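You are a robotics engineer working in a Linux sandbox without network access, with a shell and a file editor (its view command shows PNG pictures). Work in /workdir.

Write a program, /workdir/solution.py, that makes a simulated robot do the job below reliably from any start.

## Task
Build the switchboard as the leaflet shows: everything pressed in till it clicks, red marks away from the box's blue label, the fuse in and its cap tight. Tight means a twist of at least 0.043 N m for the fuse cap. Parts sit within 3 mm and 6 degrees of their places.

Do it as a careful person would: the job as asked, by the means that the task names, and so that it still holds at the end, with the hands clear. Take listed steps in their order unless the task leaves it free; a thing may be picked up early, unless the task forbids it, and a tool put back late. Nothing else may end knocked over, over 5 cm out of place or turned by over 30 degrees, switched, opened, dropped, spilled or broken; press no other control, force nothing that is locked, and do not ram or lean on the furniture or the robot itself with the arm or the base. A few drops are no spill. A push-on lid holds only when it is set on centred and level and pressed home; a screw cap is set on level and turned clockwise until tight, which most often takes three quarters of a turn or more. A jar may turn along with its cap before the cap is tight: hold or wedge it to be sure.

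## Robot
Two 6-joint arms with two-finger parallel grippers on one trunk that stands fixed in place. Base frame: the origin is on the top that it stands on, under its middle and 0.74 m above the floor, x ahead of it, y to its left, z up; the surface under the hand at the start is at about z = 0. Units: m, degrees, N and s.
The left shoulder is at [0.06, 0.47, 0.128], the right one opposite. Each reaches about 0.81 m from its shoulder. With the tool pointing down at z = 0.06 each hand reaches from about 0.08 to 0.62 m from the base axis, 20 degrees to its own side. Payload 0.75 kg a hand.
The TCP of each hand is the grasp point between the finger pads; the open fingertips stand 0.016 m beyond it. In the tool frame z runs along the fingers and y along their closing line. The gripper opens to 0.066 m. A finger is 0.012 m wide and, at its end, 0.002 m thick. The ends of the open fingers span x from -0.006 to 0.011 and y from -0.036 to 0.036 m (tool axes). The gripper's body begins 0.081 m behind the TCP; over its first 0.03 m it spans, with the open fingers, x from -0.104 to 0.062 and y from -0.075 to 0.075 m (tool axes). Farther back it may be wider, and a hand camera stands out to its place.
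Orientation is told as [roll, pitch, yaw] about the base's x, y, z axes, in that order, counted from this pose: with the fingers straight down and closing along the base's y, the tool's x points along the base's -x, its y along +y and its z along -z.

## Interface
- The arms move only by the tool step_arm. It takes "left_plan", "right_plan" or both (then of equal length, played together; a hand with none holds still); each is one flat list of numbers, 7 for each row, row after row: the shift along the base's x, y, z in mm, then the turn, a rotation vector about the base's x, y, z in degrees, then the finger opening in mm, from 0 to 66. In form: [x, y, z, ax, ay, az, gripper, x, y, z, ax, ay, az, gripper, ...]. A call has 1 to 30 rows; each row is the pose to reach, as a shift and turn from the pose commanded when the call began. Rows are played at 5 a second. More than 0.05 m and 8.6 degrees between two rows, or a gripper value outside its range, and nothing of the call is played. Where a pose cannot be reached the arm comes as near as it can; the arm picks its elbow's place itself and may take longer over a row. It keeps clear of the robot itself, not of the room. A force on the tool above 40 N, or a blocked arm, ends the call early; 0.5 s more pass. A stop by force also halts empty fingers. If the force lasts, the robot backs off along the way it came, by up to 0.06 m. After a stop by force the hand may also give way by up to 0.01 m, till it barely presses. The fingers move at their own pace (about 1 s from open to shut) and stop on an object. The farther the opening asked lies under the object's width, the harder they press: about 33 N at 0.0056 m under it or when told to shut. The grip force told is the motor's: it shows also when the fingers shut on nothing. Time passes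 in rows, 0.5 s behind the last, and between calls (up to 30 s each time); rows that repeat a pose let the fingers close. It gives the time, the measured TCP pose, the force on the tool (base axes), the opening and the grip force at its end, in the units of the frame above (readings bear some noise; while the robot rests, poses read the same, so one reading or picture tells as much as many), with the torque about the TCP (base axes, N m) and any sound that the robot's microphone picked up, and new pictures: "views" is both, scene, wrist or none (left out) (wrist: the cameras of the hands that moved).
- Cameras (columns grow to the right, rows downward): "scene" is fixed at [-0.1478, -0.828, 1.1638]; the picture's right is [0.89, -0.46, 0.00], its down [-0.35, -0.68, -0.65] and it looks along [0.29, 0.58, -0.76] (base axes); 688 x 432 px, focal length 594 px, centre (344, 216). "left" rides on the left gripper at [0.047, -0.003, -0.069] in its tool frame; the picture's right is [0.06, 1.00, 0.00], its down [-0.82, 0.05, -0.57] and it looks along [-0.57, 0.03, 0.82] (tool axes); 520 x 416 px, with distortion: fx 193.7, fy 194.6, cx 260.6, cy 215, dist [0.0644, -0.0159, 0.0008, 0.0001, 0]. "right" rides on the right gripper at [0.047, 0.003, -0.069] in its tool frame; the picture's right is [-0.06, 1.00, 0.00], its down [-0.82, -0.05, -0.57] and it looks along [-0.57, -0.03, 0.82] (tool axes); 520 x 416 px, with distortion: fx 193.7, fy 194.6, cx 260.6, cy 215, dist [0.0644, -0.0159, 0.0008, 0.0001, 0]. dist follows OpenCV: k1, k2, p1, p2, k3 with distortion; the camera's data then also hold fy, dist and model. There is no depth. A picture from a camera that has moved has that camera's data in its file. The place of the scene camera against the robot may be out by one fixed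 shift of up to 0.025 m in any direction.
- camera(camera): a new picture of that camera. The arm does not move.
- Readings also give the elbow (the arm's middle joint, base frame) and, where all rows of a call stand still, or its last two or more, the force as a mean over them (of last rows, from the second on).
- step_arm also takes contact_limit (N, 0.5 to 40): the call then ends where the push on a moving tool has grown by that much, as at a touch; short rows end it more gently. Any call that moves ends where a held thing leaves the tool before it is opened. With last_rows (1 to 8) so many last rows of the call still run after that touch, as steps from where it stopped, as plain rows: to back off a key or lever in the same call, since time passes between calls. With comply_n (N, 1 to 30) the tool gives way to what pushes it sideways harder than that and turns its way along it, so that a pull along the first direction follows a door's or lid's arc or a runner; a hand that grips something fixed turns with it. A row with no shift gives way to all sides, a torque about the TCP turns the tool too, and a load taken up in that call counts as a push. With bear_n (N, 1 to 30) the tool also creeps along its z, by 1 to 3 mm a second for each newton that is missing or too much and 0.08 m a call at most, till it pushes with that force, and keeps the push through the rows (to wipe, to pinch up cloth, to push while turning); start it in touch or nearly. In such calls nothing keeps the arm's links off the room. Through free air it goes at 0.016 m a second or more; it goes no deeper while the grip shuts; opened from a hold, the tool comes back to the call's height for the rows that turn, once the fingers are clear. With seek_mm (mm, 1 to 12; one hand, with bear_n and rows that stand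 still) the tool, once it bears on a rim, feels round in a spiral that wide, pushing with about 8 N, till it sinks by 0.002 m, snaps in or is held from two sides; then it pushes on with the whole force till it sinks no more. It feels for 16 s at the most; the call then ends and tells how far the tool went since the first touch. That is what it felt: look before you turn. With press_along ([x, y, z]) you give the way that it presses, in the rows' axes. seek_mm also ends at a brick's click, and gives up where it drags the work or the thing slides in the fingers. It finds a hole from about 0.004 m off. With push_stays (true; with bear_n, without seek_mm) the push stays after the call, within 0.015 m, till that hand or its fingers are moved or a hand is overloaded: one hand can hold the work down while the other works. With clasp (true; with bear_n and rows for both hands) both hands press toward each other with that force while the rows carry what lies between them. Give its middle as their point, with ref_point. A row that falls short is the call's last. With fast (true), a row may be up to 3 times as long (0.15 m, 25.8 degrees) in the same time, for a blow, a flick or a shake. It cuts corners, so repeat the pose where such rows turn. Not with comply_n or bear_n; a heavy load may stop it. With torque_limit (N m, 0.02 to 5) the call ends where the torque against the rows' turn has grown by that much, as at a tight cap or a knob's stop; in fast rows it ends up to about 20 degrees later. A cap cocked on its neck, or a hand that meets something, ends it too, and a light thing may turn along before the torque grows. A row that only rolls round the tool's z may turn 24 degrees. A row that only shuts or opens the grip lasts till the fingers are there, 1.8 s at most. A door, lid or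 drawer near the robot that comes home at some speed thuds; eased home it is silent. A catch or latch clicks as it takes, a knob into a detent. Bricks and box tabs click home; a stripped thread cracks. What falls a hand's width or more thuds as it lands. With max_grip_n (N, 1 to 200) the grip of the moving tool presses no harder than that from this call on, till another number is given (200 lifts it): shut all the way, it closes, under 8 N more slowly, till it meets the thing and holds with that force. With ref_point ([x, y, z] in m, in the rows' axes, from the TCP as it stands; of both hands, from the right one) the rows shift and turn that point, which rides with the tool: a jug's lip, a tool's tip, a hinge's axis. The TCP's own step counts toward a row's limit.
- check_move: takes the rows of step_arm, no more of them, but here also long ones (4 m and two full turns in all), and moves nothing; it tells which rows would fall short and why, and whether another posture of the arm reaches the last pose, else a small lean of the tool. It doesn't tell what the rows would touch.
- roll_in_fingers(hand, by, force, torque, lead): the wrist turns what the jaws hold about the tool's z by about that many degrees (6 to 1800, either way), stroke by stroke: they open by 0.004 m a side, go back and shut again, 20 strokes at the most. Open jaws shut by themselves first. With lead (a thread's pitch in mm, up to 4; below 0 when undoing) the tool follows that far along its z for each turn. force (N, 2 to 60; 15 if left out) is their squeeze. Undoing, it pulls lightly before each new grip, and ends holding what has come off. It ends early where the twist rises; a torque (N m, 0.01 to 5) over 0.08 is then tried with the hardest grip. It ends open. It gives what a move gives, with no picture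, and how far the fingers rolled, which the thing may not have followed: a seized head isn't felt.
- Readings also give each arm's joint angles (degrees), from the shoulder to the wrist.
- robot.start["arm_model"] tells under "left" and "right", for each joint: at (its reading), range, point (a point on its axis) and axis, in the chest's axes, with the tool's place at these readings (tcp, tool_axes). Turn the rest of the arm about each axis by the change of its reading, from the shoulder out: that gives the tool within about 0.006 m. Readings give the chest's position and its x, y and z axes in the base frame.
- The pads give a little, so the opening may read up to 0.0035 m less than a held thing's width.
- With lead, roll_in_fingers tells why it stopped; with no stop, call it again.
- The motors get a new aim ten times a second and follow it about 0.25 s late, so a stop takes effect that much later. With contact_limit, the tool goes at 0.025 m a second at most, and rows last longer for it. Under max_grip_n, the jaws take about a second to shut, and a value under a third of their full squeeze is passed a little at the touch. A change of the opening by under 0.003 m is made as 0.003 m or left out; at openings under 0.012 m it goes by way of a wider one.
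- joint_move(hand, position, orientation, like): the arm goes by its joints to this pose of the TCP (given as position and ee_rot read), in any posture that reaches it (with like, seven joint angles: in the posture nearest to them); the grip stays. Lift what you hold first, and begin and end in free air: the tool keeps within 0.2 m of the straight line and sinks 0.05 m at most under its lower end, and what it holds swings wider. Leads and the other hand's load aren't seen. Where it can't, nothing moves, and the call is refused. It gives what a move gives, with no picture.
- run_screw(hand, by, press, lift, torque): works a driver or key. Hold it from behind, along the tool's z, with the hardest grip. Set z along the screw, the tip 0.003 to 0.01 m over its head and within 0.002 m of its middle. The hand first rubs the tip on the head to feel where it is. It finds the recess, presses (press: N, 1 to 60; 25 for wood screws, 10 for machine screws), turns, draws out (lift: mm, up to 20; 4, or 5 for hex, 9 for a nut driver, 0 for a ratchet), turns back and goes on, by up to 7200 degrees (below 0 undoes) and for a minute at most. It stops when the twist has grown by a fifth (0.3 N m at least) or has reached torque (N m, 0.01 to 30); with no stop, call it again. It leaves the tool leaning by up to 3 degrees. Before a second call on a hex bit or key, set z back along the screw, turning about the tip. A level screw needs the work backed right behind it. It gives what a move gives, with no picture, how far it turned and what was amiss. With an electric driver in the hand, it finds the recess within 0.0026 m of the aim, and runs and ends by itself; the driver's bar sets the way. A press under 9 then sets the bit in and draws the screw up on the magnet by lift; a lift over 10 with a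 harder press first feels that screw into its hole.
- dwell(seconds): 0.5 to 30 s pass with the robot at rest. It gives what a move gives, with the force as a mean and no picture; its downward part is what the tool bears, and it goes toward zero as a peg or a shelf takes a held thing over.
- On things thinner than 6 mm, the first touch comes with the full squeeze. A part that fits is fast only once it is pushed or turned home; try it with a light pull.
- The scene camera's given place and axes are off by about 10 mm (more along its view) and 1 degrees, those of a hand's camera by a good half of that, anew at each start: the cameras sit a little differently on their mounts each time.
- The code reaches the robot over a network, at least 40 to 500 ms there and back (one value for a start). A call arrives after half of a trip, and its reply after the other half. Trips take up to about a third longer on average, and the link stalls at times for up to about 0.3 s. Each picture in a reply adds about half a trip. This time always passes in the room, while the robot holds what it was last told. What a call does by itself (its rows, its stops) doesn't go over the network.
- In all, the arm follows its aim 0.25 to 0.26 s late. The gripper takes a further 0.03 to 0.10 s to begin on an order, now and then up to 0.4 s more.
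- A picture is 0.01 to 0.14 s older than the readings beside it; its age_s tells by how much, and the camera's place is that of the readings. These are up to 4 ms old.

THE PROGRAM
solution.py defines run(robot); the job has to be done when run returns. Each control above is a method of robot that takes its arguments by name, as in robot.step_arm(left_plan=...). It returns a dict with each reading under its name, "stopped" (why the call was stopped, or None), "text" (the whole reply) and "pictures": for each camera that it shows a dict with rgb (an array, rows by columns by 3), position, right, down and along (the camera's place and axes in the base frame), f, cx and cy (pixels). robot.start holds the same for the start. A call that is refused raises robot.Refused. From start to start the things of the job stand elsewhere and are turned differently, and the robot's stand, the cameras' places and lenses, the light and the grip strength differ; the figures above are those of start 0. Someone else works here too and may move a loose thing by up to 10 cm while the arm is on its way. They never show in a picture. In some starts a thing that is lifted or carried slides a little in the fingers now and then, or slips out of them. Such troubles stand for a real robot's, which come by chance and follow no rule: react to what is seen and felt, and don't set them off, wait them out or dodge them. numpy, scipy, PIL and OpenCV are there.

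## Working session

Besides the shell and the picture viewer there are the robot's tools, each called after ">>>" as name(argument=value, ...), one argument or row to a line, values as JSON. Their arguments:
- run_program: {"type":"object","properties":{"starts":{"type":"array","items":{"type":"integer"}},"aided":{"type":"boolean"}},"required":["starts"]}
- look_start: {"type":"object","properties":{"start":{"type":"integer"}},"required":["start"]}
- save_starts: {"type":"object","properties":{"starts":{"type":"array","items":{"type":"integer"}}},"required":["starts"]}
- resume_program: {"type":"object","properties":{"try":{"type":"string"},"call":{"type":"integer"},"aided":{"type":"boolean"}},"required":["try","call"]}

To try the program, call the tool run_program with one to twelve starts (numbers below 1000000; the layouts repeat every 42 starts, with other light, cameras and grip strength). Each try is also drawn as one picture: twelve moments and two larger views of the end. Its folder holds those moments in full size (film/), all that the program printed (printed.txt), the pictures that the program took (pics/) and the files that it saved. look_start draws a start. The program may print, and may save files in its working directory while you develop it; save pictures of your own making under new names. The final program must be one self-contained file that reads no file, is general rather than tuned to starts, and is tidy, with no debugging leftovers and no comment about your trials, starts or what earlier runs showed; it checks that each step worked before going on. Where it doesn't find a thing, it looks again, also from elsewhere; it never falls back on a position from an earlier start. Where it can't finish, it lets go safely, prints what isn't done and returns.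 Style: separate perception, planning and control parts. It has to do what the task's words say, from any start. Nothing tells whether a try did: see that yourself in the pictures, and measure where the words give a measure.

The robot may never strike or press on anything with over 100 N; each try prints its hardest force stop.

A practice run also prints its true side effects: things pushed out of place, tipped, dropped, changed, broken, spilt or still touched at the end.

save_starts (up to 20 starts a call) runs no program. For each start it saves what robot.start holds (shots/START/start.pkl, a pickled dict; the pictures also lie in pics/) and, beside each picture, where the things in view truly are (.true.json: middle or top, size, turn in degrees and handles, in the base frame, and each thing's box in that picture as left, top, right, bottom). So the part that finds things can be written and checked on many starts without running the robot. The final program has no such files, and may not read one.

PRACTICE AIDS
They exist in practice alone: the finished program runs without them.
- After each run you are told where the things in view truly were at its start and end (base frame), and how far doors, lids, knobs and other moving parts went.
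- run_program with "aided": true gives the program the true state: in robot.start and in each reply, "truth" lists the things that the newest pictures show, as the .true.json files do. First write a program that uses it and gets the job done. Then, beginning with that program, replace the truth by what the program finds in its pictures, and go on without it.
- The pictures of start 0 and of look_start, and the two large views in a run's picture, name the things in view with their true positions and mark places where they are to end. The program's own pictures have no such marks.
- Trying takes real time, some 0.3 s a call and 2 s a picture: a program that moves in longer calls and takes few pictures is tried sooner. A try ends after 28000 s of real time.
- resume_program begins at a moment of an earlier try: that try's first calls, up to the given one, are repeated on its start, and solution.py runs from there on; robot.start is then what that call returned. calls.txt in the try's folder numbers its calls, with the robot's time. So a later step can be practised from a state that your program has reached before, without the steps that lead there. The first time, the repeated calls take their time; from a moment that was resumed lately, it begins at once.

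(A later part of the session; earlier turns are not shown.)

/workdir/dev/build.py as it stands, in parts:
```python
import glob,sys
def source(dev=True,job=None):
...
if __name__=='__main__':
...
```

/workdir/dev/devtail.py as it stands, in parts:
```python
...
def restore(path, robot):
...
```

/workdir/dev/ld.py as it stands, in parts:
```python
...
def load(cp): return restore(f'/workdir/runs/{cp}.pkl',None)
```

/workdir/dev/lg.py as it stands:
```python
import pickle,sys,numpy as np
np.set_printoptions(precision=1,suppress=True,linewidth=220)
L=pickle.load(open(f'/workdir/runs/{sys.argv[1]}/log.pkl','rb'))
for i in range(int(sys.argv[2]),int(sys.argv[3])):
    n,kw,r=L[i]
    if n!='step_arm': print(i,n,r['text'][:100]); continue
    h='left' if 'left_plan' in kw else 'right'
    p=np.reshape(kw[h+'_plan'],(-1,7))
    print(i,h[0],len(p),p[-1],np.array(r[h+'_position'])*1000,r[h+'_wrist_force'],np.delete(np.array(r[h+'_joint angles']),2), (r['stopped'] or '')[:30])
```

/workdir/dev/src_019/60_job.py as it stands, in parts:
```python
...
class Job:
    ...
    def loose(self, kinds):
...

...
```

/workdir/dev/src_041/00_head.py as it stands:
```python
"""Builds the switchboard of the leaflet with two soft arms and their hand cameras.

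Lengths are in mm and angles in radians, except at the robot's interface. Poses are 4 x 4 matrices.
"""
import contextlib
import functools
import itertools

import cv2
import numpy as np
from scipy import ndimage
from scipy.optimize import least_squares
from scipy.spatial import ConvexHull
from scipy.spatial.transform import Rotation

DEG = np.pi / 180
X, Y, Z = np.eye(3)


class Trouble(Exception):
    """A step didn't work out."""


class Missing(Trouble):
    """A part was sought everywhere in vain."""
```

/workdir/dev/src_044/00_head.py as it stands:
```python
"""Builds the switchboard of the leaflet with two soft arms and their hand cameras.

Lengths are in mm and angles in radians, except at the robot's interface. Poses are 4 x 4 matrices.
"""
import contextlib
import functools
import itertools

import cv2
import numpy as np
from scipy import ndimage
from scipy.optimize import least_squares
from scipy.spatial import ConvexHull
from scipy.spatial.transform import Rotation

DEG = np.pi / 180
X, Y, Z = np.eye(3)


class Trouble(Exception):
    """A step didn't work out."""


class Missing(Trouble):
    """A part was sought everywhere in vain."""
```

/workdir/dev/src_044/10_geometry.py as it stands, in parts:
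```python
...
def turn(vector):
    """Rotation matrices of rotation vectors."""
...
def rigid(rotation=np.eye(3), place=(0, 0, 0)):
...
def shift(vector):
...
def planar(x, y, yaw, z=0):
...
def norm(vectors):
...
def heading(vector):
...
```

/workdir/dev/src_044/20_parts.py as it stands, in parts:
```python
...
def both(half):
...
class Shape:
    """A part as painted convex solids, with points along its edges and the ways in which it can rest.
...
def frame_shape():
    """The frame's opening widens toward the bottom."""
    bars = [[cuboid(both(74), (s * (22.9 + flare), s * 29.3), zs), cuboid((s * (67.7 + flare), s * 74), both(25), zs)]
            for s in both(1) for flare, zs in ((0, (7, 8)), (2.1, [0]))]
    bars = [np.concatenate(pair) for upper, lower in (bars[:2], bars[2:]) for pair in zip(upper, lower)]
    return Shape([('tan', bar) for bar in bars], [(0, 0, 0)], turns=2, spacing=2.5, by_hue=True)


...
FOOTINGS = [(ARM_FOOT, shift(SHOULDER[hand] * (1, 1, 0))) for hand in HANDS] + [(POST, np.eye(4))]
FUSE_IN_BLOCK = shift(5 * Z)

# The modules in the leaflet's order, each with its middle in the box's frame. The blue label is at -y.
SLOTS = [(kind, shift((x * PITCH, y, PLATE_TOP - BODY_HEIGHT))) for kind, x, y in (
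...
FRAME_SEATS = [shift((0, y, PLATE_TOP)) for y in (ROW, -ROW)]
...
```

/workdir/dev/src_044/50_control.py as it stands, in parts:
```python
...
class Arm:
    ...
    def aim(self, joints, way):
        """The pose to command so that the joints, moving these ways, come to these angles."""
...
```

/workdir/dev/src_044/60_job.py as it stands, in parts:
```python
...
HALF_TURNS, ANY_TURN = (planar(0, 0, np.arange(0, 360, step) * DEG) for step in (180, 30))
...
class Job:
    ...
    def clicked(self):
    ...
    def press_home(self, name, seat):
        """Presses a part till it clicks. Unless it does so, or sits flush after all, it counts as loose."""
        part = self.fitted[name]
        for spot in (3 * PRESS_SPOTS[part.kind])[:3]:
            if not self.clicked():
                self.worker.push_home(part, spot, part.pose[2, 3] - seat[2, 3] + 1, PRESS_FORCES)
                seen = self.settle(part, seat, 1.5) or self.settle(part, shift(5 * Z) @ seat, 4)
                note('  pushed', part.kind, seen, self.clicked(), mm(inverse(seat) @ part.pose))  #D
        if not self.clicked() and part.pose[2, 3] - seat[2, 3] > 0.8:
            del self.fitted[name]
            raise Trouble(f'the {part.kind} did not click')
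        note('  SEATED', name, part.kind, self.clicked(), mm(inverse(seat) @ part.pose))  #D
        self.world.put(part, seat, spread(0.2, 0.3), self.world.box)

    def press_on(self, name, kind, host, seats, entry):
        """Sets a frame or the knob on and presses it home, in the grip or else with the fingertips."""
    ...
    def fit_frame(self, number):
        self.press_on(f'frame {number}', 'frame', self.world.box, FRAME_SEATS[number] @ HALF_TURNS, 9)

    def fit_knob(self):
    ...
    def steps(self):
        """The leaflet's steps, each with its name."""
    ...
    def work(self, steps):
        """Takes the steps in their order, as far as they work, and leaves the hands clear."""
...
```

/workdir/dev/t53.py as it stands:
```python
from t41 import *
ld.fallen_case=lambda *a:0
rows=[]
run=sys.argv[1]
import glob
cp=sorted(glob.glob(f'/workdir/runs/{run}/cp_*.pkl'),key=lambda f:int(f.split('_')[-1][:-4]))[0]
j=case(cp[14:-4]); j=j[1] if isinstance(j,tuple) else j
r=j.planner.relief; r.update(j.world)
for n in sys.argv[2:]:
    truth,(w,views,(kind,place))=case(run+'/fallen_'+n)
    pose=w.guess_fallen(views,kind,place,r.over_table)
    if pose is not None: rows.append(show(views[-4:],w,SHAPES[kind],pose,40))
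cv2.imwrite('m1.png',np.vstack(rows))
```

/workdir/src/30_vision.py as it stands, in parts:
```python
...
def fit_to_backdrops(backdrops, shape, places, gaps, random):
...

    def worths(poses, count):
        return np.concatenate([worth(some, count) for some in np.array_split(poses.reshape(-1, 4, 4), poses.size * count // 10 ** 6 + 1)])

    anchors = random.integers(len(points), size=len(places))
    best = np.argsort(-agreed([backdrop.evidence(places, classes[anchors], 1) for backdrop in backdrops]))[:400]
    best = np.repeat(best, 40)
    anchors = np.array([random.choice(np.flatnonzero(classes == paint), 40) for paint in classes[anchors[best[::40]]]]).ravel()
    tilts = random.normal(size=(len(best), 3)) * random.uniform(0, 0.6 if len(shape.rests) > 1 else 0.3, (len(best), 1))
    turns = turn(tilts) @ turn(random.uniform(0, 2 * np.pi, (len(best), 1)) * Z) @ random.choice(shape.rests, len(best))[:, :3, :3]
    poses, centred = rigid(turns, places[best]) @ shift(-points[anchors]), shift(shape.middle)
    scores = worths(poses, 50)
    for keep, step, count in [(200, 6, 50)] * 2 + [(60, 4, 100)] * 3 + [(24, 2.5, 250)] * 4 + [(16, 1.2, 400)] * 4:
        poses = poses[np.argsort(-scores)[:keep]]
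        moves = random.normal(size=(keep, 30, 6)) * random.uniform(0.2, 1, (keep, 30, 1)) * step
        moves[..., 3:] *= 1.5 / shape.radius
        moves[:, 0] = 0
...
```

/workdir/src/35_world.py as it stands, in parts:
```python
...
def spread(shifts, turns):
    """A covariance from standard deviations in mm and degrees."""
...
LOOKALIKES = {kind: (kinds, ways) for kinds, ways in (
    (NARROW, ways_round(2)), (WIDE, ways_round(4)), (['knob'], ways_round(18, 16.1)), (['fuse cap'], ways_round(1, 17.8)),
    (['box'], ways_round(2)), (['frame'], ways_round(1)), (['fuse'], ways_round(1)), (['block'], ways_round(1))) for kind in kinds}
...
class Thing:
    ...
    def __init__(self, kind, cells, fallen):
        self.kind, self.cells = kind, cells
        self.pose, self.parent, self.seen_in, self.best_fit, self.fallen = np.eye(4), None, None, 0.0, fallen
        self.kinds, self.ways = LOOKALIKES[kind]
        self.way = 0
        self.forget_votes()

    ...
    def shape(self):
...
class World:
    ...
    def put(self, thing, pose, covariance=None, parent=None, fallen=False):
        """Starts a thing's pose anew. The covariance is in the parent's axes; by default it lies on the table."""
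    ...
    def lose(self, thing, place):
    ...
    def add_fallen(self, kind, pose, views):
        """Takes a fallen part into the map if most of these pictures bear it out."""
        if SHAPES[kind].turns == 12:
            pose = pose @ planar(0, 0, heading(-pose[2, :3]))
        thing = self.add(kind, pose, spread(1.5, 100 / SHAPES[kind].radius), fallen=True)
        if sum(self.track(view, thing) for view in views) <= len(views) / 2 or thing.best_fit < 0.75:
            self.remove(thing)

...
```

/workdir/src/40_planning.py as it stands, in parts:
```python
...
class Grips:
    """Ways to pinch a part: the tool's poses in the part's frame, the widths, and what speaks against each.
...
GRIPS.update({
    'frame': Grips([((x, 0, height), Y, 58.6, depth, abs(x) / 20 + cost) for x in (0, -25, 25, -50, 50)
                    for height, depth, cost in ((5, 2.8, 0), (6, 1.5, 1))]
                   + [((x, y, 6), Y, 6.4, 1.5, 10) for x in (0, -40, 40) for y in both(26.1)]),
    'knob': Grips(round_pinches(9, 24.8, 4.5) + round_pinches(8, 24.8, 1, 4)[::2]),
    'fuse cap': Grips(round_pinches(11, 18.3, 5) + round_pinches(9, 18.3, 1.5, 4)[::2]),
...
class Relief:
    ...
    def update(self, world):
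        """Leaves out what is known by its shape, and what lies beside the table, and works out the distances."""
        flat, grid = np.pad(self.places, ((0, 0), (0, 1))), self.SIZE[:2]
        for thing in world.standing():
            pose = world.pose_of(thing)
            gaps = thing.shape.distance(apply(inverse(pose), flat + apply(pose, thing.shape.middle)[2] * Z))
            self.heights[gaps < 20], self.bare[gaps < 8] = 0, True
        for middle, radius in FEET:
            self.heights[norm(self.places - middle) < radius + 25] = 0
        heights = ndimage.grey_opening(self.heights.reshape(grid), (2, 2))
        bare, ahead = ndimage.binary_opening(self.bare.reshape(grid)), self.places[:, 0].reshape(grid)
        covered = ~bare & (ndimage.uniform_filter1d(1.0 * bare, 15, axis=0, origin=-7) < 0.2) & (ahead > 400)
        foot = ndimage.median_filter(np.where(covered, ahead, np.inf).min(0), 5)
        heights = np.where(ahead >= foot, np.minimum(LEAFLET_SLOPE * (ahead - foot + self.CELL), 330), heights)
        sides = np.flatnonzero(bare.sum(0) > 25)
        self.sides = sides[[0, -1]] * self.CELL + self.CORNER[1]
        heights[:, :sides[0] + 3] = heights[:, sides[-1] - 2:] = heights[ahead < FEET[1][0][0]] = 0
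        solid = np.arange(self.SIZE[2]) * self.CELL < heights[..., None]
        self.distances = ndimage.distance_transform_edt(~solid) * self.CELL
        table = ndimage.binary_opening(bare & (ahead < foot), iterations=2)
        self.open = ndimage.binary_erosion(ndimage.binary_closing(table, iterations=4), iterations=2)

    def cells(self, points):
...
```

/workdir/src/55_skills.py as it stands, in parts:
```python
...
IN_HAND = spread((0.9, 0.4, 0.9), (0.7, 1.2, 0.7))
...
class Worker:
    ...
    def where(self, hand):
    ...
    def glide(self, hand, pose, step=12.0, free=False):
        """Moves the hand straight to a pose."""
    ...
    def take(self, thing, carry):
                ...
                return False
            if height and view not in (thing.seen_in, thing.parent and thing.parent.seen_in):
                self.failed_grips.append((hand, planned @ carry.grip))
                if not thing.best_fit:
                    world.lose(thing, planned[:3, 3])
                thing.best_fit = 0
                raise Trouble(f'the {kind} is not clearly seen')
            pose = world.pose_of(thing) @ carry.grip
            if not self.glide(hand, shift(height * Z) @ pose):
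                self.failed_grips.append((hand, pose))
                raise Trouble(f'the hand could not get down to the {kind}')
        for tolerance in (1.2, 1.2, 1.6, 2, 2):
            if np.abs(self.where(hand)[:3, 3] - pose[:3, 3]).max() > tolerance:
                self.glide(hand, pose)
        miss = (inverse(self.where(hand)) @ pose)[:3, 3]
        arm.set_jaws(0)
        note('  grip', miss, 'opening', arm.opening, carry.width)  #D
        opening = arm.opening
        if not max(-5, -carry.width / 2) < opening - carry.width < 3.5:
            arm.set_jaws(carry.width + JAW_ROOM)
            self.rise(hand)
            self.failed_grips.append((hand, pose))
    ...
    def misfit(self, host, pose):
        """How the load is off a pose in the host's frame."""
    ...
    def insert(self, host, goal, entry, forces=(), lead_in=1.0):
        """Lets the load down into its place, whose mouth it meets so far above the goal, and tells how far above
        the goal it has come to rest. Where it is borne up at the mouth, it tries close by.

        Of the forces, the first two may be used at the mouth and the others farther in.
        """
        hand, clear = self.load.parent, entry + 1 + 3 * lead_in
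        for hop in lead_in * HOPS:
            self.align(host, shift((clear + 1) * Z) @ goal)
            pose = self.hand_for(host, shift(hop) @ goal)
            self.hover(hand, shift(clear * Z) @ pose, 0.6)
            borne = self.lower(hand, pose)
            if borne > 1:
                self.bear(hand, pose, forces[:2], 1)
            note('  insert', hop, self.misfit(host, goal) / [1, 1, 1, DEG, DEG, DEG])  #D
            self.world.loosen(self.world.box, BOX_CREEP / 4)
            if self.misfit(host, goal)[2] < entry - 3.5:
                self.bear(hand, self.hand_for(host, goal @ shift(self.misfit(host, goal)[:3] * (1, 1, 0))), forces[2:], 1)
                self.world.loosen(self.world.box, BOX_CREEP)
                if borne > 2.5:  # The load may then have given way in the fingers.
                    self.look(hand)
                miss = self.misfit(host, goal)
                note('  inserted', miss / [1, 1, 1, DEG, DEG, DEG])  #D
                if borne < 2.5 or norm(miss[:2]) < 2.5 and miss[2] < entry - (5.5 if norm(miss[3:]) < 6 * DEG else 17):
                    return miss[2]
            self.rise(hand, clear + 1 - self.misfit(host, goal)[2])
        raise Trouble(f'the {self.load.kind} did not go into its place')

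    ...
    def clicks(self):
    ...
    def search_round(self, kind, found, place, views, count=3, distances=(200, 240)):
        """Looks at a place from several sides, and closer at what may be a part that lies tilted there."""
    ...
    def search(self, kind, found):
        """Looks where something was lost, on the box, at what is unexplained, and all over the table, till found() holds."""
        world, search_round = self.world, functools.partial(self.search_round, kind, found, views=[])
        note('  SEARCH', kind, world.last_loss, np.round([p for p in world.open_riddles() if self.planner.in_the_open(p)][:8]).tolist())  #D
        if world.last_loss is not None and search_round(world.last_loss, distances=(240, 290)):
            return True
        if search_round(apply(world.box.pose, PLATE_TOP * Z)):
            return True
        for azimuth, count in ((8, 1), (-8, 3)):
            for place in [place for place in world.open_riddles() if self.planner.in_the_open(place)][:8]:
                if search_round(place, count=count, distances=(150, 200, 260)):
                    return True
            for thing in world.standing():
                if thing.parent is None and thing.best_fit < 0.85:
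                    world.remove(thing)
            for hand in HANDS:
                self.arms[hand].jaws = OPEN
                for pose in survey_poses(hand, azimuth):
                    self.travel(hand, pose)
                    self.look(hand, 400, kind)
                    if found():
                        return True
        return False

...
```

View /workdir/m1.png

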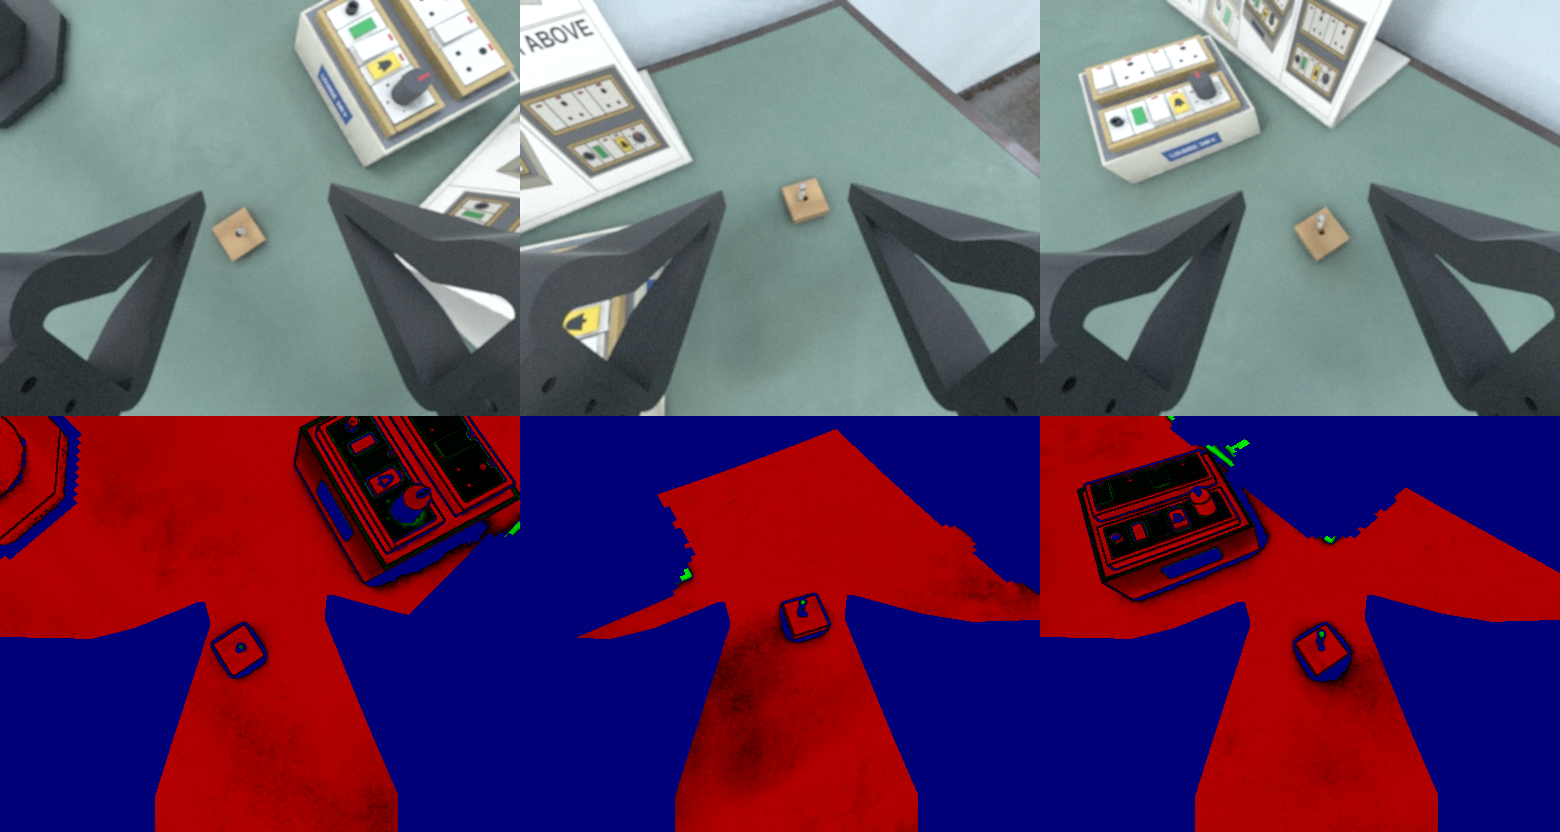

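```bash
cd /workdir; dev/e <<'E'
sub(L,"""        table = ndimage.binary_opening(bare & (ahead < foot), iterations=2)
        self.open = ndimage.binary_erosion(ndimage.binary_closing(table, iterations=4), iterations=2)
""","""        table = ndimage.binary_opening(bare & (ahead < foot), np.ones((4, 4)))
        self.open = ndimage.binary_erosion(ndimage.binary_closing(table, np.ones((8, 8))), np.ones((5, 5)))
""")
sub(L,"""    'frame': Grips([((x, 0, height), Y, 58.6, depth, abs(x) / 20 + cost) for x in (0, -25, 25, -50, 50)
                    for height, depth, cost in ((5, 2.8, 0), (6, 1.5, 1))]
                   + [((x, y, 6), Y, 6.4, 1.5, 10) for x in (0, -40, 40) for y in both(26.1)]),
""","""    'frame': Grips([((x, 0, 4), Y, 58.6, depth, abs(x) / 20 + cost) for x in (0, -25, 25, -50, 50)
                    for depth, cost in ((2.6, 0), (1.5, 5), (-0.5, 9))]
                   + [((x, y, 4), Y, 6.4, depth, cost) for x in (0, -40, 40) for y in both(26.1) for depth, cost in ((2, 14),)]
                   + [((x, 0, 4), X, 6.3, depth, cost) for x in both(70.85) for depth, cost in ((2, 14), (-1.5, 18))]),
""".replace("depth, cost) for x in (0, -40, 40) for y in both(26.1) for depth, cost in ((2, 14),)]","2, 14) for x in (0, -40, 40) for y in both(26.1)]"))
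sub(P,"""    return Shape([('tan', bar) for bar in bars], [(0, 0, 0)], turns=2, spacing=2.5, by_hue=True)""",
"""    return Shape([('tan', bar) for bar in bars], [(0, 0, 0), (90, 0, 0), (180, 0, 0)], turns=2, spacing=2.5, by_hue=True)""")
sub(V,"random.uniform(0, 0.6 if len(shape.rests) > 1 else 0.3, (len(best), 1))","random.uniform(0, 0.6 if shape.radius < 50 else 0.3, (len(best), 1))")
sub(P,"""FUSE_IN_BLOCK = shift(5 * Z)
""","""FUSE_IN_BLOCK = shift(5 * Z)
FRAME_OVER = rigid(turn(np.pi * X), 8 * Z)
""")
sub(W,"""            pose = pose @ planar(0, 0, heading(-pose[2, :3]))
""","""            pose = pose @ planar(0, 0, heading(-pose[2, :3]))
        if kind == 'frame' and pose[2, 2] < 0:
            pose = pose @ FRAME_OVER
""")
sub(W,"""        self.kinds, self.ways = LOOKALIKES[kind]
        self.way = 0
""","""        self.kinds, self.ways = LOOKALIKES[kind]
        self.way, self.ever_fallen = 0, fallen
""")
open('src/00_head.py','a').write('''

class Misfit(Trouble):
    """A part doesn't go into its place, or doesn't click there."""

    def __init__(self, part, how):
        super().__init__(f'the {part.kind} did not {how}')
        self.part = part
''')
sub(S,"raise Trouble(f'the {self.load.kind} did not go into its place')","raise Misfit(self.load, 'go into its place')")
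sub(J,"""        \"\"\"Presses a part till it clicks. Unless it does so, or sits flush after all, it counts as loose.\"\"\"
""","""        \"\"\"Presses a part till it clicks. Unless it does so, it counts as loose.\"\"\"
""")
sub(J,"""        if not self.clicked() and part.pose[2, 3] - seat[2, 3] > 0.8:
            del self.fitted[name]
            raise Trouble(f'the {part.kind} did not click')
""","""        if not self.clicked():
            del self.fitted[name]
            raise Misfit(part, 'click')
""")
sub(J,"""        self.press_on(f'frame {number}', 'frame', self.world.box, FRAME_SEATS[number] @ HALF_TURNS, 9)
""","""        \"\"\"A frame looks alike from both sides. One that has fallen and doesn't fit is taken to be upside down.\"\"\"
        try:
            self.press_on(f'frame {number}', 'frame', self.world.box, FRAME_SEATS[number] @ HALF_TURNS, 9)
        except Misfit as misfit:
            frame = misfit.part
            if frame.ever_fallen:
                self.world.put(frame, frame.pose @ FRAME_OVER, IN_HAND, frame.parent)
            raise
""")
sub(S,"""            if not self.glide(hand, shift(height * Z) @ pose):
                self.failed_grips.append((hand, pose))
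                raise Trouble(f'the hand could not get down to the {kind}')
        for tolerance in (1.2, 1.2, 1.6, 2, 2):
            if np.abs(self.where(hand)[:3, 3] - pose[:3, 3]).max() > tolerance:
""","""            if not self.glide(hand, shift(height * Z) @ pose):
                self.failed_grips.append((hand, pose))
                raise Trouble(f'the hand could not get down to the {kind}')
        for tolerance in (1.2, 1.2, 1.6, 2, 2):
            if np.abs(self.where(hand)[:3, 3] - pose[:3, 3]).max() > tolerance and norm(arm.force) < 10:
""")
sub(S,"""        if world.last_loss is not None and search_round(world.last_loss, distances=(240, 290)):
""","""        if world.last_loss is not None and search_round(world.last_loss, distances=(160, 190) if kind == 'fuse' else (240, 290)):
""")
E
grep -n "sheltered" src/40_planning.py; python dev/t53.py 044_start329 1224 1509 2013 561; grep -n "call 8[5-9][0-9]\|call 9" runs/044_start329/notes.txt; sed -n 820,830p runs/044_start329/calls.txt | cut -c1-200
```

```text
16:    def __init__(self, pinches, sheltered=()):
18:        for number, (middle, closing, width, depth, cost) in enumerate([*pinches, *sheltered]):
  FALLEN? fuse 3 0.34 0.85 middle [ 444.96 -399.6    35.04] tilt 5.98
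  FALLEN? fuse 3 0.39 0.88 middle [ 445.19 -399.8    35.17] tilt 5.14
  FALLEN? fuse 3 0.42 0.81 middle [ 445.72 -399.9    33.06] tilt 13.07
  FALLEN? bell push 3 0.39 0.53 middle [ 427.05 -187.12   55.81] tilt 26.08
370:[867 p214] CHECKPOINT 4 call 867
820 1693.3 s step_arm
821 1694.7 s step_arm
822 1696.0 s step_arm
823 1697.4 s step_arm
824 1698.8 s step_arm
825 1700.4 s step_arm
826 1702.0 s step_arm
827 1702.8 s step_arm
828 1703.8 s check_move
829 1703.9 s check_move
830 1708.9 s step_arm
```

```bash
cd /workdir; python dev/lg.py 044_start329 893 902 | cut -c1-200; python - <<'E'
import pickle
L=pickle.load(open('/workdir/runs/044_start329/log.pkl','rb'))
for i in (896,897,898,1216,1217): print(i,L[i][0],L[i][2].get('time_s'))
E
grep -n "" runs/044_start329/calls.txt | sed -n '1,3p;890,925p' | cut -c1-80 | tr '\n' ';'; grep -n "def restore" -A22 dev/build.py dev/*.py | head -40
```

```text
893 r 2 [0. 0. 0. 0. 0. 0. 0.] [260.6 -44.9  21.1] [1.2, 1.8, -0.4] [64.5 30.2 86.9  0.7 62.8 63.3] 
894 r 7 [-0.9 -0.2 40.3  0.   0.   0.1  0. ] [259.6 -44.6  60.7] [1.0, 0.4, -0.9] [64.6 27.1 83.9  0.7 69.  63.4] 
895 r 1 [0. 0. 0. 0. 0. 0. 0.] [259.7 -45.   60.8] [0.6, -0.6, -0.6] [64.6 27.1 83.9  0.6 69.1 63.4] 
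896 r 28 [ 148.8 -121.    92.6   -1.7   -5.3  149.     0. ] [ 369.4 -121.3  150. ] [-1.6, -1.6, -2.8] [ 48.2  22.1  74.3   0.6  83.6 -57.1] stopped in row 21 (right hand)
897 check_move every row is in reach
898 r 20 [ -73.8 -346.9  132.4    0.9    1.8 -106.6    0. ] [ 296.6 -466.2  290.2] [-0.3, 0.5, 0.6] [  0.2 -22.3 100.4   0.9 101.4   1.7] 
899 l 30 [ 175.7 -346.2  -52.    35.6  -20.7 -142.2   66. ] [469.1 128.2 232.7] [-2.5, 2.9, -1.6] [ 44.5  17.1  70.8 -13.6  66.5 -98.6] 
900 l 19 [-114.6 -247.1  -64.5   21.8  -30.   -70.1   66. ] [ 354.6 -121.2  159.3] [-0.9, 3.1, -0.7] [  67.9   39.    54.2  -19.7   48.5 -152.7] 
901 l 1 [ 0.  0.  0.  0.  0.  0. 66.] [ 354.6 -121.2  159.5] [-1.6, 3.0, -1.0] [  67.9   39.    54.2  -19.7   48.5 -152.7] 
896 step_arm 1843.5
897 check_move None
898 step_arm 1848.3
1216 step_arm 2355.4
1217 step_arm 2358.2
1:1 1.7 s step_arm;2:2 2.4 s step_arm;3:3 3.9 s step_arm;890:890 1830.0 s step_arm;891:891 1830.8 s step_arm;892:892 1832.8 s step_arm;893:893 1834.5 s step_arm;894:894 1836.5 s step_arm;895:895 1837.2 s step_arm;896:896 1843.5 s step_arm;897:897 1843.7 s check_move;898:898 1848.3 s step_arm;899:899 1855.0 s step_arm;900:900 1859.3 s step_arm;901:901 1860.1 s step_arm;902:902 1861.3 s check_move;903:903 1867.9 s step_arm;904:904 1872.3 s step_arm;905:905 1877.6 s step_arm;906:906 1878.4 s step_arm;907:907 1880.3 s step_arm;908:908 1881.1 s step_arm;909:909 1883.0 s step_arm;910:910 1884.4 s step_arm;911:911 1885.8 s step_arm;912:912 1887.1 s step_arm;913:913 1888.8 s step_arm;914:914 1890.8 s step_arm;915:915 1891.6 s step_arm;916:916 1899.2 s step_arm;917:917 1900.8 s step_arm;918:918 1901.5 s step_arm;919:919 1904.1 s step_arm;920:920 1904.9 s step_arm;921:921 1906.6 s step_arm;922:922 1908.0 s step_arm;923:923 1909.4 s step_arm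;924:924 1910.8 s step_arm;925:925 1912.2 s step_arm;dev/devtail.py:44:def restore(path, robot):
dev/devtail.py-45-    _register()
dev/devtail.py-46-    class U(pickle.Unpickler):
dev/devtail.py-47-        def persistent_load(s, p): return robot if p == 'robot' else None
dev/devtail.py-48-    DEV.n, state = U(open(path, 'rb')).load(); return state
dev/devtail.py-49-_run = run
dev/devtail.py-50-def run(robot):
dev/devtail.py-51-    try: _run(Tap(robot))
dev/devtail.py-52-    except Exception: note('CRASH', _tb.format_exc()); print(_tb.format_exc()[-900:])
dev/devtail.py-53-    finally:
dev/devtail.py-54-        note('cpu', _time.process_time() - _T0); pickle.dump(_LOG, open('log.pkl', 'wb'))
dev/devtail.py-55-VERBOSE = False
dev/devtail.py-56-def fallen_case(world, views, kind):
dev/devtail.py-57-    _register()
dev/devtail.py-58-    class P(pickle.Pickler):
dev/devtail.py-59-        def persistent_id(s, o): return 'view' if isinstance(o, View) and not any(o is v for v in views) else None
dev/devtail.py-60-    with open(f'fallen_{DEV.n}.pkl', 'wb') as f: P(f).dump((DEV.truth, (world, views, kind)))
```

```bash
cd /workdir; cat > dev/x_329.py <<'E'

def run(robot):
    job = restore('/workdir/runs/044_start329/cp_4.pkl', robot)
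    w = job.world
    for t in w.things: t.ever_fallen = False
    for arm in job.worker.arms.values():
        arm.reply = robot.start; arm.command, arm.moves = arm.aim(arm.joints, 0), 0
    job.worker.busy = 'right'
    job.planner.relief.update(w)
    w.lose([t for t in w.things if t.kind == 'frame' and t.parent is None][0], np.array([365.8, -125, 0]))
    job.work(list(job.steps())[-4:])
E
python dev/build.py dev/x_329.py
```

```text
2708 lines
```

>>> resume_program(
  try="044_start329",
  call=896,
)

```text
start 329: the program ran to its end; ended at 2072 s after 139 calls; force stops 0; side effects: none; picture: runs/045_start329/film.png
truly, at the start (base frame, m): switchboard box middle [0.435, -0.137, 0.02], turned -16.0 degrees; cartridge fuse middle [0.448, -0.403, 0.021], turned -102.0 degrees; switch module middle [0.271, -0.212, 0.011], turned -70.0 degrees; socket module middle [0.271, -0.362, 0.016], turned 102.0 degrees; switch module middle [0.389, 0.092, 0.011], turned 176.0 degrees; socket module middle [0.498, -0.32, 0.016], turned -120.0 degrees; fuse holder module middle [0.303, 0.074, 0.011], turned 119.0 degrees; pilot light module middle [0.385, 0.185, 0.01], turned -18.0 degrees; switch module middle [0.506, 0.069, 0.011], turned -84.0 degrees; bell push module middle [0.288, 0.279, 0.01], turned -34.0 degrees; fan regulator module middle [0.252, -0.028, 0.021], turned -24.0 degrees; regulator knob middle [0.18, 0.027, 0.008], turned -59.0 degrees; fuse cap middle [0.122, -0.163, 0.009], turned -38.0 degrees; cover frame middle [0.53, 0.217, 0.004], turned -104.0 degrees; cover frame middle [0.279, -0.483, 0.004], turned 163.0 degrees; fuse block middle [0.448, -0.403, 0.008], turned -102.0 degrees
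truly, at the end (base frame, m): switchboard box middle [0.436, -0.138, 0.02], turned -16.0 degrees; cartridge fuse middle [0.448, -0.403, 0.021], turned -102.0 degrees; switch module middle [0.457, -0.104, 0.035], turned -16.0 degrees; socket module middle [0.425, -0.094, 0.034], turned -16.0 degrees; switch module middle [0.414, -0.172, 0.036], turned -16.0 degrees; socket module middle [0.49, -0.113, 0.034], turned -16.0 degrees; fuse holder module middle [0.37, -0.16, 0.036], turned 164.0 degrees; pilot light module middle [0.392, -0.166, 0.034], turned 164.0 degrees; switch module middle [0.392, -0.085, 0.035], turned -16.0 degrees; bell push module middle [0.435, -0.179, 0.035], turned -16.0 degrees; fan regulator module middle [0.468, -0.188, 0.039], turned -16.0 degrees; regulator knob middle [0.18, 0.027, 0.008], turned -59.0 degrees; fuse cap middle [0.122, -0.163, 0.009], turned -38.0 degrees; cover frame middle [0.424, -0.175, 0.044], turned -16.0 degrees; cover frame middle [0.446, -0.1, 0.044], turned -16.0 degrees; fuse block middle [0.448, -0.403, 0.008], turned -102.0 degrees
   ~~~~~~~~~~~~~~~^^^^^^^^^^^^^^^^^^^^^^^^^^^^^^^^^^^^^^^^^^^^^^^^^^^^^^^^^^^^^^^^^^^^^^^^^^^^^^^^^^^^^^^^^
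  File "solution.py", line 2512, in press_home
    raise Misfit(part, 'click')
solmod.Misfit: the frame did not click

During handling of the above exception, another exception occurred:

Traceback (most recent call last):
  File "solution.py", line 2699, in run
    try: _run(Tap(robot))
         ~~~~^^^^^^^^^^^^
  File "solution.py", line 2647, in run
    job.work(list(job.steps())[-4:])
    ~~~~~~~~^^^^^^^^^^^^^^^^^^^^^^^^
  File "solution.py", line 2626, in work
    trouble = self.persist(step)
  File "solution.py", line 2609, in persist
    except self.worker.troubles as trouble:
TypeError: catching classes that do not inherit from BaseException is not allowed
```

```bash
cd /workdir; dev/n 045_start329 0 2000 170 | grep -v "WIDE\|cpu\|gone\|measure" | head -70; sed -i 's/^    w = job.world$/    w = job.world; job.worker.troubles = Trouble, robot.Refused, np.linalg.LinAlgError/' dev/x_329.py; python dev/build.py dev/x_329.py
```

```text
[867 p0]   SEARCH frame [ 365.8 -125.     0. ] [[260.0, 415.0, 10.0], [562.0, -88.0, 12.0], [564.0, -181.0, 15.0], [360.0, 384.0, 11.0], [604.0, -261.0, 22.0], [269.0, -1
[872 p1]   adopt? frame True [ 269. -120.    4.] score 1.00 in 0.75 around 0.81 shown 0.72 0
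[872 p1]   plan frame 11.78 [('r', 0, 0, 3.0), ('r', 1, 0, 2.8)] 2 2
[877 p2]   take frame 16 True [-0.19 -0.54  0.29  0.   -0.18 -0.08]
[879 p3]   take frame 0 True [ 0.01 -0.54  0.4   0.05 -0.15 -0.01]
[881 p3]   grip [0.82 0.47 0.33] opening 57.30 58.60
[883 p4]   held [ 0.36  0.07  0.35  0.29 -0.08  0.11]
[883 p4]   plan frame 2.42 [('r', 1, 0, 2.4)] 1 1
[888 p6]   align [-0.3  -0.2   0.3  -0.02 -0.09 -0.12] [-0.27 -0.31  0.07 -0.13  0.03 -0.02] True
[891 p6]    borne 9.07 [ 1.4 -0.1  7.4]
[893 p6]    bear 8 [ 2.1  2.1 10.9] [-0.08  0.44  8.98]
[894 p6]    bear 10 [-0.2  0.  12.4] [-0.07  0.34  8.88]
[895 p6]   insert [0. 0. 0.] [-0.34  0.04  8.99 -0.03 -0.19  0.19]
[898 p7]   align [ 0.03 -1.1  -0.5  -0.14  0.28  0.05] [ 0.85  0.07  0.33 -0.02  0.17 -0.03] True
[903 p7]    borne 9.31 [-0.3  0.   8.4]
[905 p7]    bear 8 [-1.1 -0.5 13.6] [0.38 0.57 9.22]
[906 p7]    bear 10 [ 0.8  0.2 16.8] [0.38 0.57 9.12]
[907 p7]   insert [0.   1.56 0.  ] [ 0.31  2.32  9.33 -0.05 -0.12 -0.14]
[910 p8]   align [-0.87  2.02  0.01 -0.1   0.02 -0.16] [-0.84  0.02 -0.12 -0.05  0.05 -0.01] True
[914 p8]    borne 9.31 [-0.7  0.7  7.9]
[916 p8]    bear 8 [ 0.5  0.7 14.2] [0.48 0.23 9.11]
[917 p8]    bear 10 [-1.1 -0.8 13.1] [0.48 0.14 9.1 ]
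[918 p8]   insert [-0.   -1.56 -0.  ] [ 0.15 -1.71  9.41 -0.   -0.07 -0.14]
[921 p9]   align [ 0.01 -1.47 -0.17 -0.31  0.26  0.1 ] [ 0.61  0.21  0.43 -0.01  0.02 -0.04] True
[927 p9]    borne 5.02 [-0.7 -0.3  8.1]
[929 p9]    bear 8 [-1.4 -2.2 11.5] [-0.01  0.07  4.92]
[930 p9]    bear 10 [-0.3 -0.4 13.9] [-0.01  0.07  4.92]
[931 p9]   insert [2.08 0.   0.  ] [ 2.    0.06  5.24  0.09 -0.15  0.03]
[932 p10]    SLID frame False 0.45 1.00 [-0.53  0.04  0.13 -0.29  3.61 -0.05]
[932 p10]   inserted [ 1.94  0.13  5.37 -0.25  3.45 -0.09]
[935 p11]   align [-0.33 -0.3   0.79 -0.01  0.06  0.03] [-0.5  -0.11 -0.06 -0.07  0.05  0.09] True
[941 p11]   insert [-2.08 -0.   -0.  ] [-1.42  0.1   0.38  0.09 -0.13  0.07]
[941 p11]   inserted [-1.42  0.1   0.38  0.09 -0.13  0.07]
[942 p11]    bear 10 [-2.6 -1.2 14.2] [-1.28  0.56  0.07]
[943 p11]    bear 15 [ 0.1  0.1 16.2] [-1.28  0.46 -0.03]
[944 p11]    bear 20 [-2.2 -1.6 21.9] [-1.28  0.46 -0.13]
[945 p11]    bear 24 [-1.2 -1.5 22.8] [-1.28  0.46 -0.13]
[946 p11]    bear 28 [-0.8  0.3 27.6] [-1.38  0.26 -0.14]
[947 p11]    bear 32 [ 1.1  1.  31.8] [-1.38  0.26 -0.14]
[948 p11]    bear 35 [ 0.5  0.4 33.6] [-1.38  0.26 -0.23]
[949 p11]    bear 35 [ 0.7  0.7 33.2] [-1.38  0.26 -0.43]
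[959 p13]    borne 4.62 [-0.9 -1.1  4.1]
[961 p13]    bear 10 [-1.2 -0.5 15.6] [-0.28  1.03 -0.2 ]
[962 p13]    bear 15 [ 0.1 -0.2 18.1] [-0.28  1.04 -0.2 ]
[963 p13]    bear 20 [ 1.8  0.8 21.8] [-0.28  1.04 -0.31]
[964 p13]    bear 24 [-0.1  0.8 22.7] [-0.28  1.04 -0.3 ]
[965 p13]    bear 28 [ 1.9  1.9 29.2] [-0.28  1.04 -0.4 ]
[966 p13]    bear 32 [-1.4 -0.1 29.6] [-0.28  1.04 -0.4 ]
[967 p13]    bear 35 [-1.7 -2.3 31.3] [-0.28  1.04 -0.4 ]
[968 p13]    bear 35 [-0.3 -0.2 32.2] [-0.28  1.04 -0.4 ]
[972 p14]   pushed frame True False [-0.11 -0.05  0.47 -0.06  0.08  0.12]
[976 p14]    borne 4.66 [-1.  -1.3  5.3]
[978 p14]    bear 10 [-1.7 -0.8 14.7] [-0.04 -0.29 -0.02]
[979 p14]    bear 15 [-1.3 -1.7 16.9] [-0.04 -0.29 -0.02]
[980 p14]    bear 20 [-1.1 -1.2 21.8] [-0.04 -0.29 -0.12]
[981 p14]    bear 24 [-0.7  0.2 24.1] [-0.04 -0.29 -0.12]
[982 p14]    bear 28 [ 0.6  0.5 28.1] [-0.04 -0.29 -0.22]
[983 p14]    bear 32 [-1.4 -1.3 28. ] [-0.04 -0.29 -0.22]
[984 p14]    bear 35 [-0.6 -0.2 33.9] [-0.04 -0.29 -0.32]
[985 p14]    bear 35 [ 0.7 -0.4 33.3] [-0.04 -0.29 -0.32]
[989 p15]   pushed frame True False [-0.2   0.02  0.73  0.07 -0.12  0.11]
[993 p15]    borne 4.89 [-1.  -0.5  5.3]
[995 p15]    bear 10 [-0.9 -2.8 15.2] [-0.45 -0.85 -0.04]
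[996 p15]    bear 15 [ 0.2  0.3 18.7] [-0.35 -0.85 -0.14]
[997 p15]    bear 20 [-2.4 -1.  21.8] [-0.35 -0.85 -0.14]
[998 p15]    bear 24 [-2.3 -2.2 24.6] [-0.35 -0.85 -0.14]
[999 p15]    bear 28 [-1.2 -1.2 24.8] [-0.35 -0.85 -0.24]
[1000 p15]    bear 32 [-0.9 -0.4 30.2] [-0.35 -0.85 -0.24]
[1001 p15]    bear 35 [ 1.2  0.2 33.4] [-0.35 -0.85 -0.34]
[1002 p15]    bear 35 [-0.4 -0.6 33.4] [-0.45 -0.85 -0.34]
2708 lines
```

>>> resume_program(
  try="044_start329",
  call=896,
)

```text
start 329: the program ran to its end; ended at 2292 s after 290 calls; force stops 0; side effects: none; picture: runs/046_start329/film.png
truly, at the start (base frame, m): switchboard box middle [0.435, -0.137, 0.02], turned -16.0 degrees; cartridge fuse middle [0.448, -0.403, 0.021], turned -102.0 degrees; switch module middle [0.271, -0.212, 0.011], turned -70.0 degrees; socket module middle [0.271, -0.362, 0.016], turned 102.0 degrees; switch module middle [0.389, 0.092, 0.011], turned 176.0 degrees; socket module middle [0.498, -0.32, 0.016], turned -120.0 degrees; fuse holder module middle [0.303, 0.074, 0.011], turned 119.0 degrees; pilot light module middle [0.385, 0.185, 0.01], turned -18.0 degrees; switch module middle [0.506, 0.069, 0.011], turned -84.0 degrees; bell push module middle [0.288, 0.279, 0.01], turned -34.0 degrees; fan regulator module middle [0.252, -0.028, 0.021], turned -24.0 degrees; regulator knob middle [0.18, 0.027, 0.008], turned -59.0 degrees; fuse cap middle [0.122, -0.163, 0.009], turned -38.0 degrees; cover frame middle [0.53, 0.217, 0.004], turned -104.0 degrees; cover frame middle [0.279, -0.483, 0.004], turned 163.0 degrees; fuse block middle [0.448, -0.403, 0.008], turned -102.0 degrees
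truly, at the end (base frame, m): switchboard box middle [0.435, -0.138, 0.02], turned -17.0 degrees; cartridge fuse middle [0.369, -0.16, 0.045], turned 160.0 degrees; switch module middle [0.457, -0.105, 0.035], turned -17.0 degrees; socket module middle [0.425, -0.094, 0.034], turned -17.0 degrees; switch module middle [0.413, -0.172, 0.036], turned -17.0 degrees; socket module middle [0.489, -0.114, 0.034], turned -17.0 degrees; fuse holder module middle [0.37, -0.16, 0.036], turned 163.0 degrees; pilot light module middle [0.391, -0.166, 0.034], turned 163.0 degrees; switch module middle [0.392, -0.085, 0.035], turned -17.0 degrees; bell push module middle [0.434, -0.179, 0.035], turned -17.0 degrees; fan regulator module middle [0.467, -0.189, 0.039], turned -17.0 degrees; regulator knob middle [0.467, -0.189, 0.058], turned -16.0 degrees; fuse cap middle [0.37, -0.16, 0.058], turned 81.0 degrees; cover frame middle [0.424, -0.176, 0.044], turned -17.0 degrees; cover frame middle [0.446, -0.101, 0.044], turned -17.0 degrees; long lamp stem middle [0.26, 0.5, 0.04], turned -90.0 degrees
```

```bash
cd /workdir; dev/n 046_start329 1000 2000 170 | grep -v "WIDE\|cpu\|gone\|   bear" | head -60
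```

```text
[1018 p29]    twist 112 0.00 0.02 0.00 box -0.40
[1035 p30]    twist 200 -0.00 0.02 0.00 box 0.12
[1054 p30]   stroke right 344 [ 0.  0. -1.]
[1110 p32]   stroke right 344 [ 0.  0. -1.]
[1126 p35]    twist 680 0.03 0.02 0.00 box -0.05
[1134 p36]    twist 696 0.01 0.02 0.00 box -0.10
[1142 p37]    twist 712 0.03 0.02 0.00 box -0.04
[1150 p38]    twist 728 0.19 0.02 0.00 box 0.28
[1154 p39]   SEATED cap 728 [ 0.04 -0.13 -0.93  0.07  0.03 -0.  ]
[1154 p39] CHECKPOINT 0 call 1154
```

```bash
cd /workdir; dev/n 046_start329 0 1000 170 | grep -v "WIDE\|cpu\|gone\|   bear" | head -60
```

```text
[867 p0]   SEARCH frame [ 365.8 -125.     0. ] [[260.0, 415.0, 10.0], [562.0, -88.0, 12.0], [564.0, -181.0, 15.0], [360.0, 384.0, 11.0], [604.0, -261.0, 22.0], [269.0, -1
[872 p1]   adopt? frame True [252. -46.   5.] score 1.00 in 0.94 around 0.80 shown 1.00 0
[872 p1]   plan frame 11.67 [('r', 0, 0, 2.9), ('r', 1, 0, 2.8)] 2 2
[878 p2]   take frame 16 True [ 0.54 -0.25  0.21 -0.09  0.07  0.01]
[880 p3]   take frame 0 True [ 0.65 -0.23  0.28 -0.07  0.13  0.  ]
[882 p3]   grip [-0.62 -1.15  0.25] opening 57.30 58.60
[884 p4]   held [-1.17  0.04  0.69  0.23 -0.13  0.16]
[884 p4]   plan frame 1.57 [('r', 1, 0, 1.6)] 1 1
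[888 p6]   align [ 0.42  0.58  0.06  0.03 -0.16  0.09] [-0.27  0.1   0.02  0.    0.   -0.03] True
[894 p6]    borne 1.62 [-0.6 -1.1  6.2]
[898 p6]   insert [0. 0. 0.] [ 0.19 -0.07  1.54  0.03 -0.15  0.21]
[898 p6]   inserted [ 0.19 -0.07  1.54  0.03 -0.15  0.21]
[902 p6]     heard heard: snap
[906 p7]   SEATED frame 1 frame True [ 0.01  0.02  0.56  0.03 -0.26  0.19]
[906 p7] CHECKPOINT 3 call 906
[907 p7]   plan knob 6.00 [('r', 0, 0, 0.0), ('r', 1, 0, 0.0)] 2 2
[910 p8]   take knob 16 True [ 0.02 -0.01 -0.   -0.01 -0.04 -0.02]
[912 p9]   take knob 0 True [ 0.03 -0.02 -0.   -0.03 -0.08 -0.03]
[914 p9]   grip [-0.81 -0.    1.18] opening 23.30 24.80
[916 p10]   held [-1.06  0.1   1.61  0.33  0.78  0.84]
[916 p10]   plan knob 0.00 [('r', 1, 0, 0.0)] 1 1
[921 p12]   align [-0.17  0.95 -0.45 -0.17 -0.13  0.02] [-0.    0.1  -0.08 -0.24 -0.28 -0.  ] True
[930 p12]    borne 1.00 [1.4 1.8 6.3]
[933 p12]   insert [0. 0. 0.] [-0.32 -0.02  1.31  0.01 -0.03 -0.05]
[933 p12]   inserted [-0.32 -0.02  1.31  0.01 -0.03 -0.05]
[935 p12]     heard heard: snap
[939 p13]   SEATED knob knob True [-0.13  0.14 -1.07 -0.08 -0.26  0.22]
[939 p13] CHECKPOINT 2 call 939
[939 p13]   plan fuse 6.00 [('r', 0, 0, 0.0), ('r', 1, 0, 0.0)] 2 2
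[942 p14]   take fuse 16 True [ 0.31 -0.42  0.11  0.37  0.41 -0.36]
[944 p15]   take fuse 0 True [ 0.24 -0.59  0.13  0.32  0.56 -0.32]
[946 p15]   grip [-0.48  1.24  0.66] opening 4.60 6
[948 p16]    measure block False score 0.03 len 215 in 0.93 shown 0.96 d [-0.19  0.5  -0.75 -0.04 -0.12 -0.16]
[948 p16]   held [-0.48  0.    0.66  0.    0.    0.  ]
[948 p16]   plan fuse 0.00 [('r', 1, 0, 0.0)] 1 1
[952 p18]   align [ 0.54  1.67 -1.12 -0.03 -0.07 -0.05] [ 0.08  0.08 -0.06  0.01 -0.01  0.01] False
[962 p18]   insert [0. 0. 0.] [ 0.15  0.29 -0.47 -0.02 -0.15  0.01]
[962 p18]   inserted [ 0.15  0.29 -0.47 -0.02 -0.15  0.01]
[965 p19]    measure fuse False score 0.43 len 38 in 0.29 shown 0.58 d [ 0.04  0.23 -1.06 -0.91  0.16 -0.02]
[968 p21]   SEATED fuse [ 0.1  -0.07 -0.12  0.12  0.15  0.  ]
[968 p21] CHECKPOINT 1 call 968
[969 p21]   plan fuse cap 6.00 [('r', 0, 0, 0.0), ('r', 1, 0, 0.0)] 2 2
[972 p22]   take fuse cap 16 True [-0.03  0.01 -0.05  0.13 -0.03  0.  ]
[974 p23]   take fuse cap 0 True [-0.03  0.02 -0.1   0.26 -0.09  0.  ]
[976 p23]   grip [-0.01  0.42 -0.31] opening 17.80 18.30
[978 p24]   held [-0.24 -0.01  0.66  0.08 -0.86 -0.  ]
[978 p24]   plan fuse cap 0.00 [('r', 1, 0, 0.0)] 1 1
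[981 p25]   stroke right 336 [ 0.01  0.01 -1.  ]
[985 p27]   align [ 0.26 -0.49 -0.53  0.07  0.13  0.11] [ 0.1  -0.09  0.07 -0.04 -0.05 -0.  ] True
[992 p27]   insert [0. 0. 0.] [ 0.32  0.03 -0.18  0.17  0.02  0.16]
[992 p27]   inserted [ 0.32  0.03 -0.18  0.17  0.02  0.16]
[999 p28]    twist 8 -0.01 0.01 0.00 box 0.15
```

```bash
cd /workdir; cat > dev/x_flip0.py <<'E'

def run(robot):
    job = restore('/workdir/runs/CP.pkl', robot)
    w = job.world; job.worker.troubles = Trouble, robot.Refused, np.linalg.LinAlgError
    for t in w.things: t.ever_fallen = t.kind == 'frame'
    job.planner.relief.update(w)
    f = [t for t in w.things if t.kind == 'frame' and t.parent is None][0]
    w.put(f, f.pose @ FRAME_OVER, spread((2, 2, 0.25), (0.4, 0.4, 2)))
    job.work(list(job.steps())[-4:-3])
E
sed 's#CP#044_start330/cp_4#' dev/x_flip0.py > /tmp/x.py; python dev/build.py /tmp/x.py; grep "CHECKPOINT 4 " runs/044_start33[0-8]/notes.txt
```

```text
2706 lines
runs/044_start330/notes.txt:[748 p163] CHECKPOINT 4 call 748
runs/044_start331/notes.txt:[821 p172] CHECKPOINT 4 call 821
runs/044_start332/notes.txt:[774 p166] CHECKPOINT 4 call 774
runs/044_start333/notes.txt:[808 p181] CHECKPOINT 4 call 808
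runs/044_start334/notes.txt:[780 p176] CHECKPOINT 4 call 780
runs/044_start335/notes.txt:[734 p165] CHECKPOINT 4 call 734
runs/044_start336/notes.txt:[742 p155] CHECKPOINT 4 call 742
runs/044_start337/notes.txt:[926 p201] CHECKPOINT 4 call 926
runs/044_start338/notes.txt:[733 p160] CHECKPOINT 4 call 733
```

>>> resume_program(
  try="044_start330",
  call=748,
)

```text
start 330: the program ran to its end; ended at 1602 s after 118 calls; force stops 0; side effects: none; picture: runs/047_start330/film.png
truly, at the start (base frame, m): switchboard box middle [0.365, -0.165, 0.02], turned 91.0 degrees; cartridge fuse middle [0.348, -0.405, 0.021], turned -83.0 degrees; switch module middle [0.465, 0.044, 0.011], turned 74.0 degrees; socket module middle [0.147, -0.118, 0.016], turned -124.0 degrees; switch module middle [0.226, -0.185, 0.011], turned 146.0 degrees; socket module middle [0.392, -0.014, 0.016], turned 174.0 degrees; fuse holder module middle [0.247, 0.126, 0.011], turned -115.0 degrees; pilot light module middle [0.319, 0.193, 0.01], turned 42.0 degrees; switch module middle [0.354, 0.291, 0.011], turned -81.0 degrees; bell push module middle [0.236, 0.009, 0.01], turned -44.0 degrees; fan regulator module middle [0.288, -0.474, 0.021], turned -92.0 degrees; regulator knob middle [0.268, -0.291, 0.008], turned 4.0 degrees; fuse cap middle [0.455, -0.044, 0.009], turned -81.0 degrees; cover frame middle [0.508, 0.221, 0.004], turned -155.0 degrees; cover frame middle [0.415, -0.314, 0.004], turned 177.0 degrees; fuse block middle [0.348, -0.405, 0.008], turned -83.0 degrees
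truly, at the end (base frame, m): switchboard box middle [0.363, -0.166, 0.02], turned 91.0 degrees; cartridge fuse middle [0.348, -0.405, 0.021], turned -83.0 degrees; switch module middle [0.324, -0.156, 0.036], turned 91.0 degrees; socket module middle [0.325, -0.189, 0.034], turned 91.0 degrees; switch module middle [0.326, -0.223, 0.035], turned 91.0 degrees; socket module middle [0.324, -0.122, 0.034], turned 91.0 degrees; fuse holder module middle [0.403, -0.222, 0.036], turned 91.0 degrees; pilot light module middle [0.403, -0.199, 0.034], turned 91.0 degrees; switch module middle [0.402, -0.177, 0.036], turned 91.0 degrees; bell push module middle [0.402, -0.154, 0.035], turned 91.0 degrees; fan regulator module middle [0.402, -0.121, 0.039], turned 91.0 degrees; regulator knob middle [0.268, -0.291, 0.008], turned 4.0 degrees; fuse cap middle [0.455, -0.044, 0.009], turned -81.0 degrees; cover frame middle [0.402, -0.165, 0.044], turned 91.0 degrees; cover frame middle [0.324, -0.167, 0.044], turned 91.0 degrees; long lamp stem middle [0.26, 0.5, 0.04], turned -90.0 degrees
```

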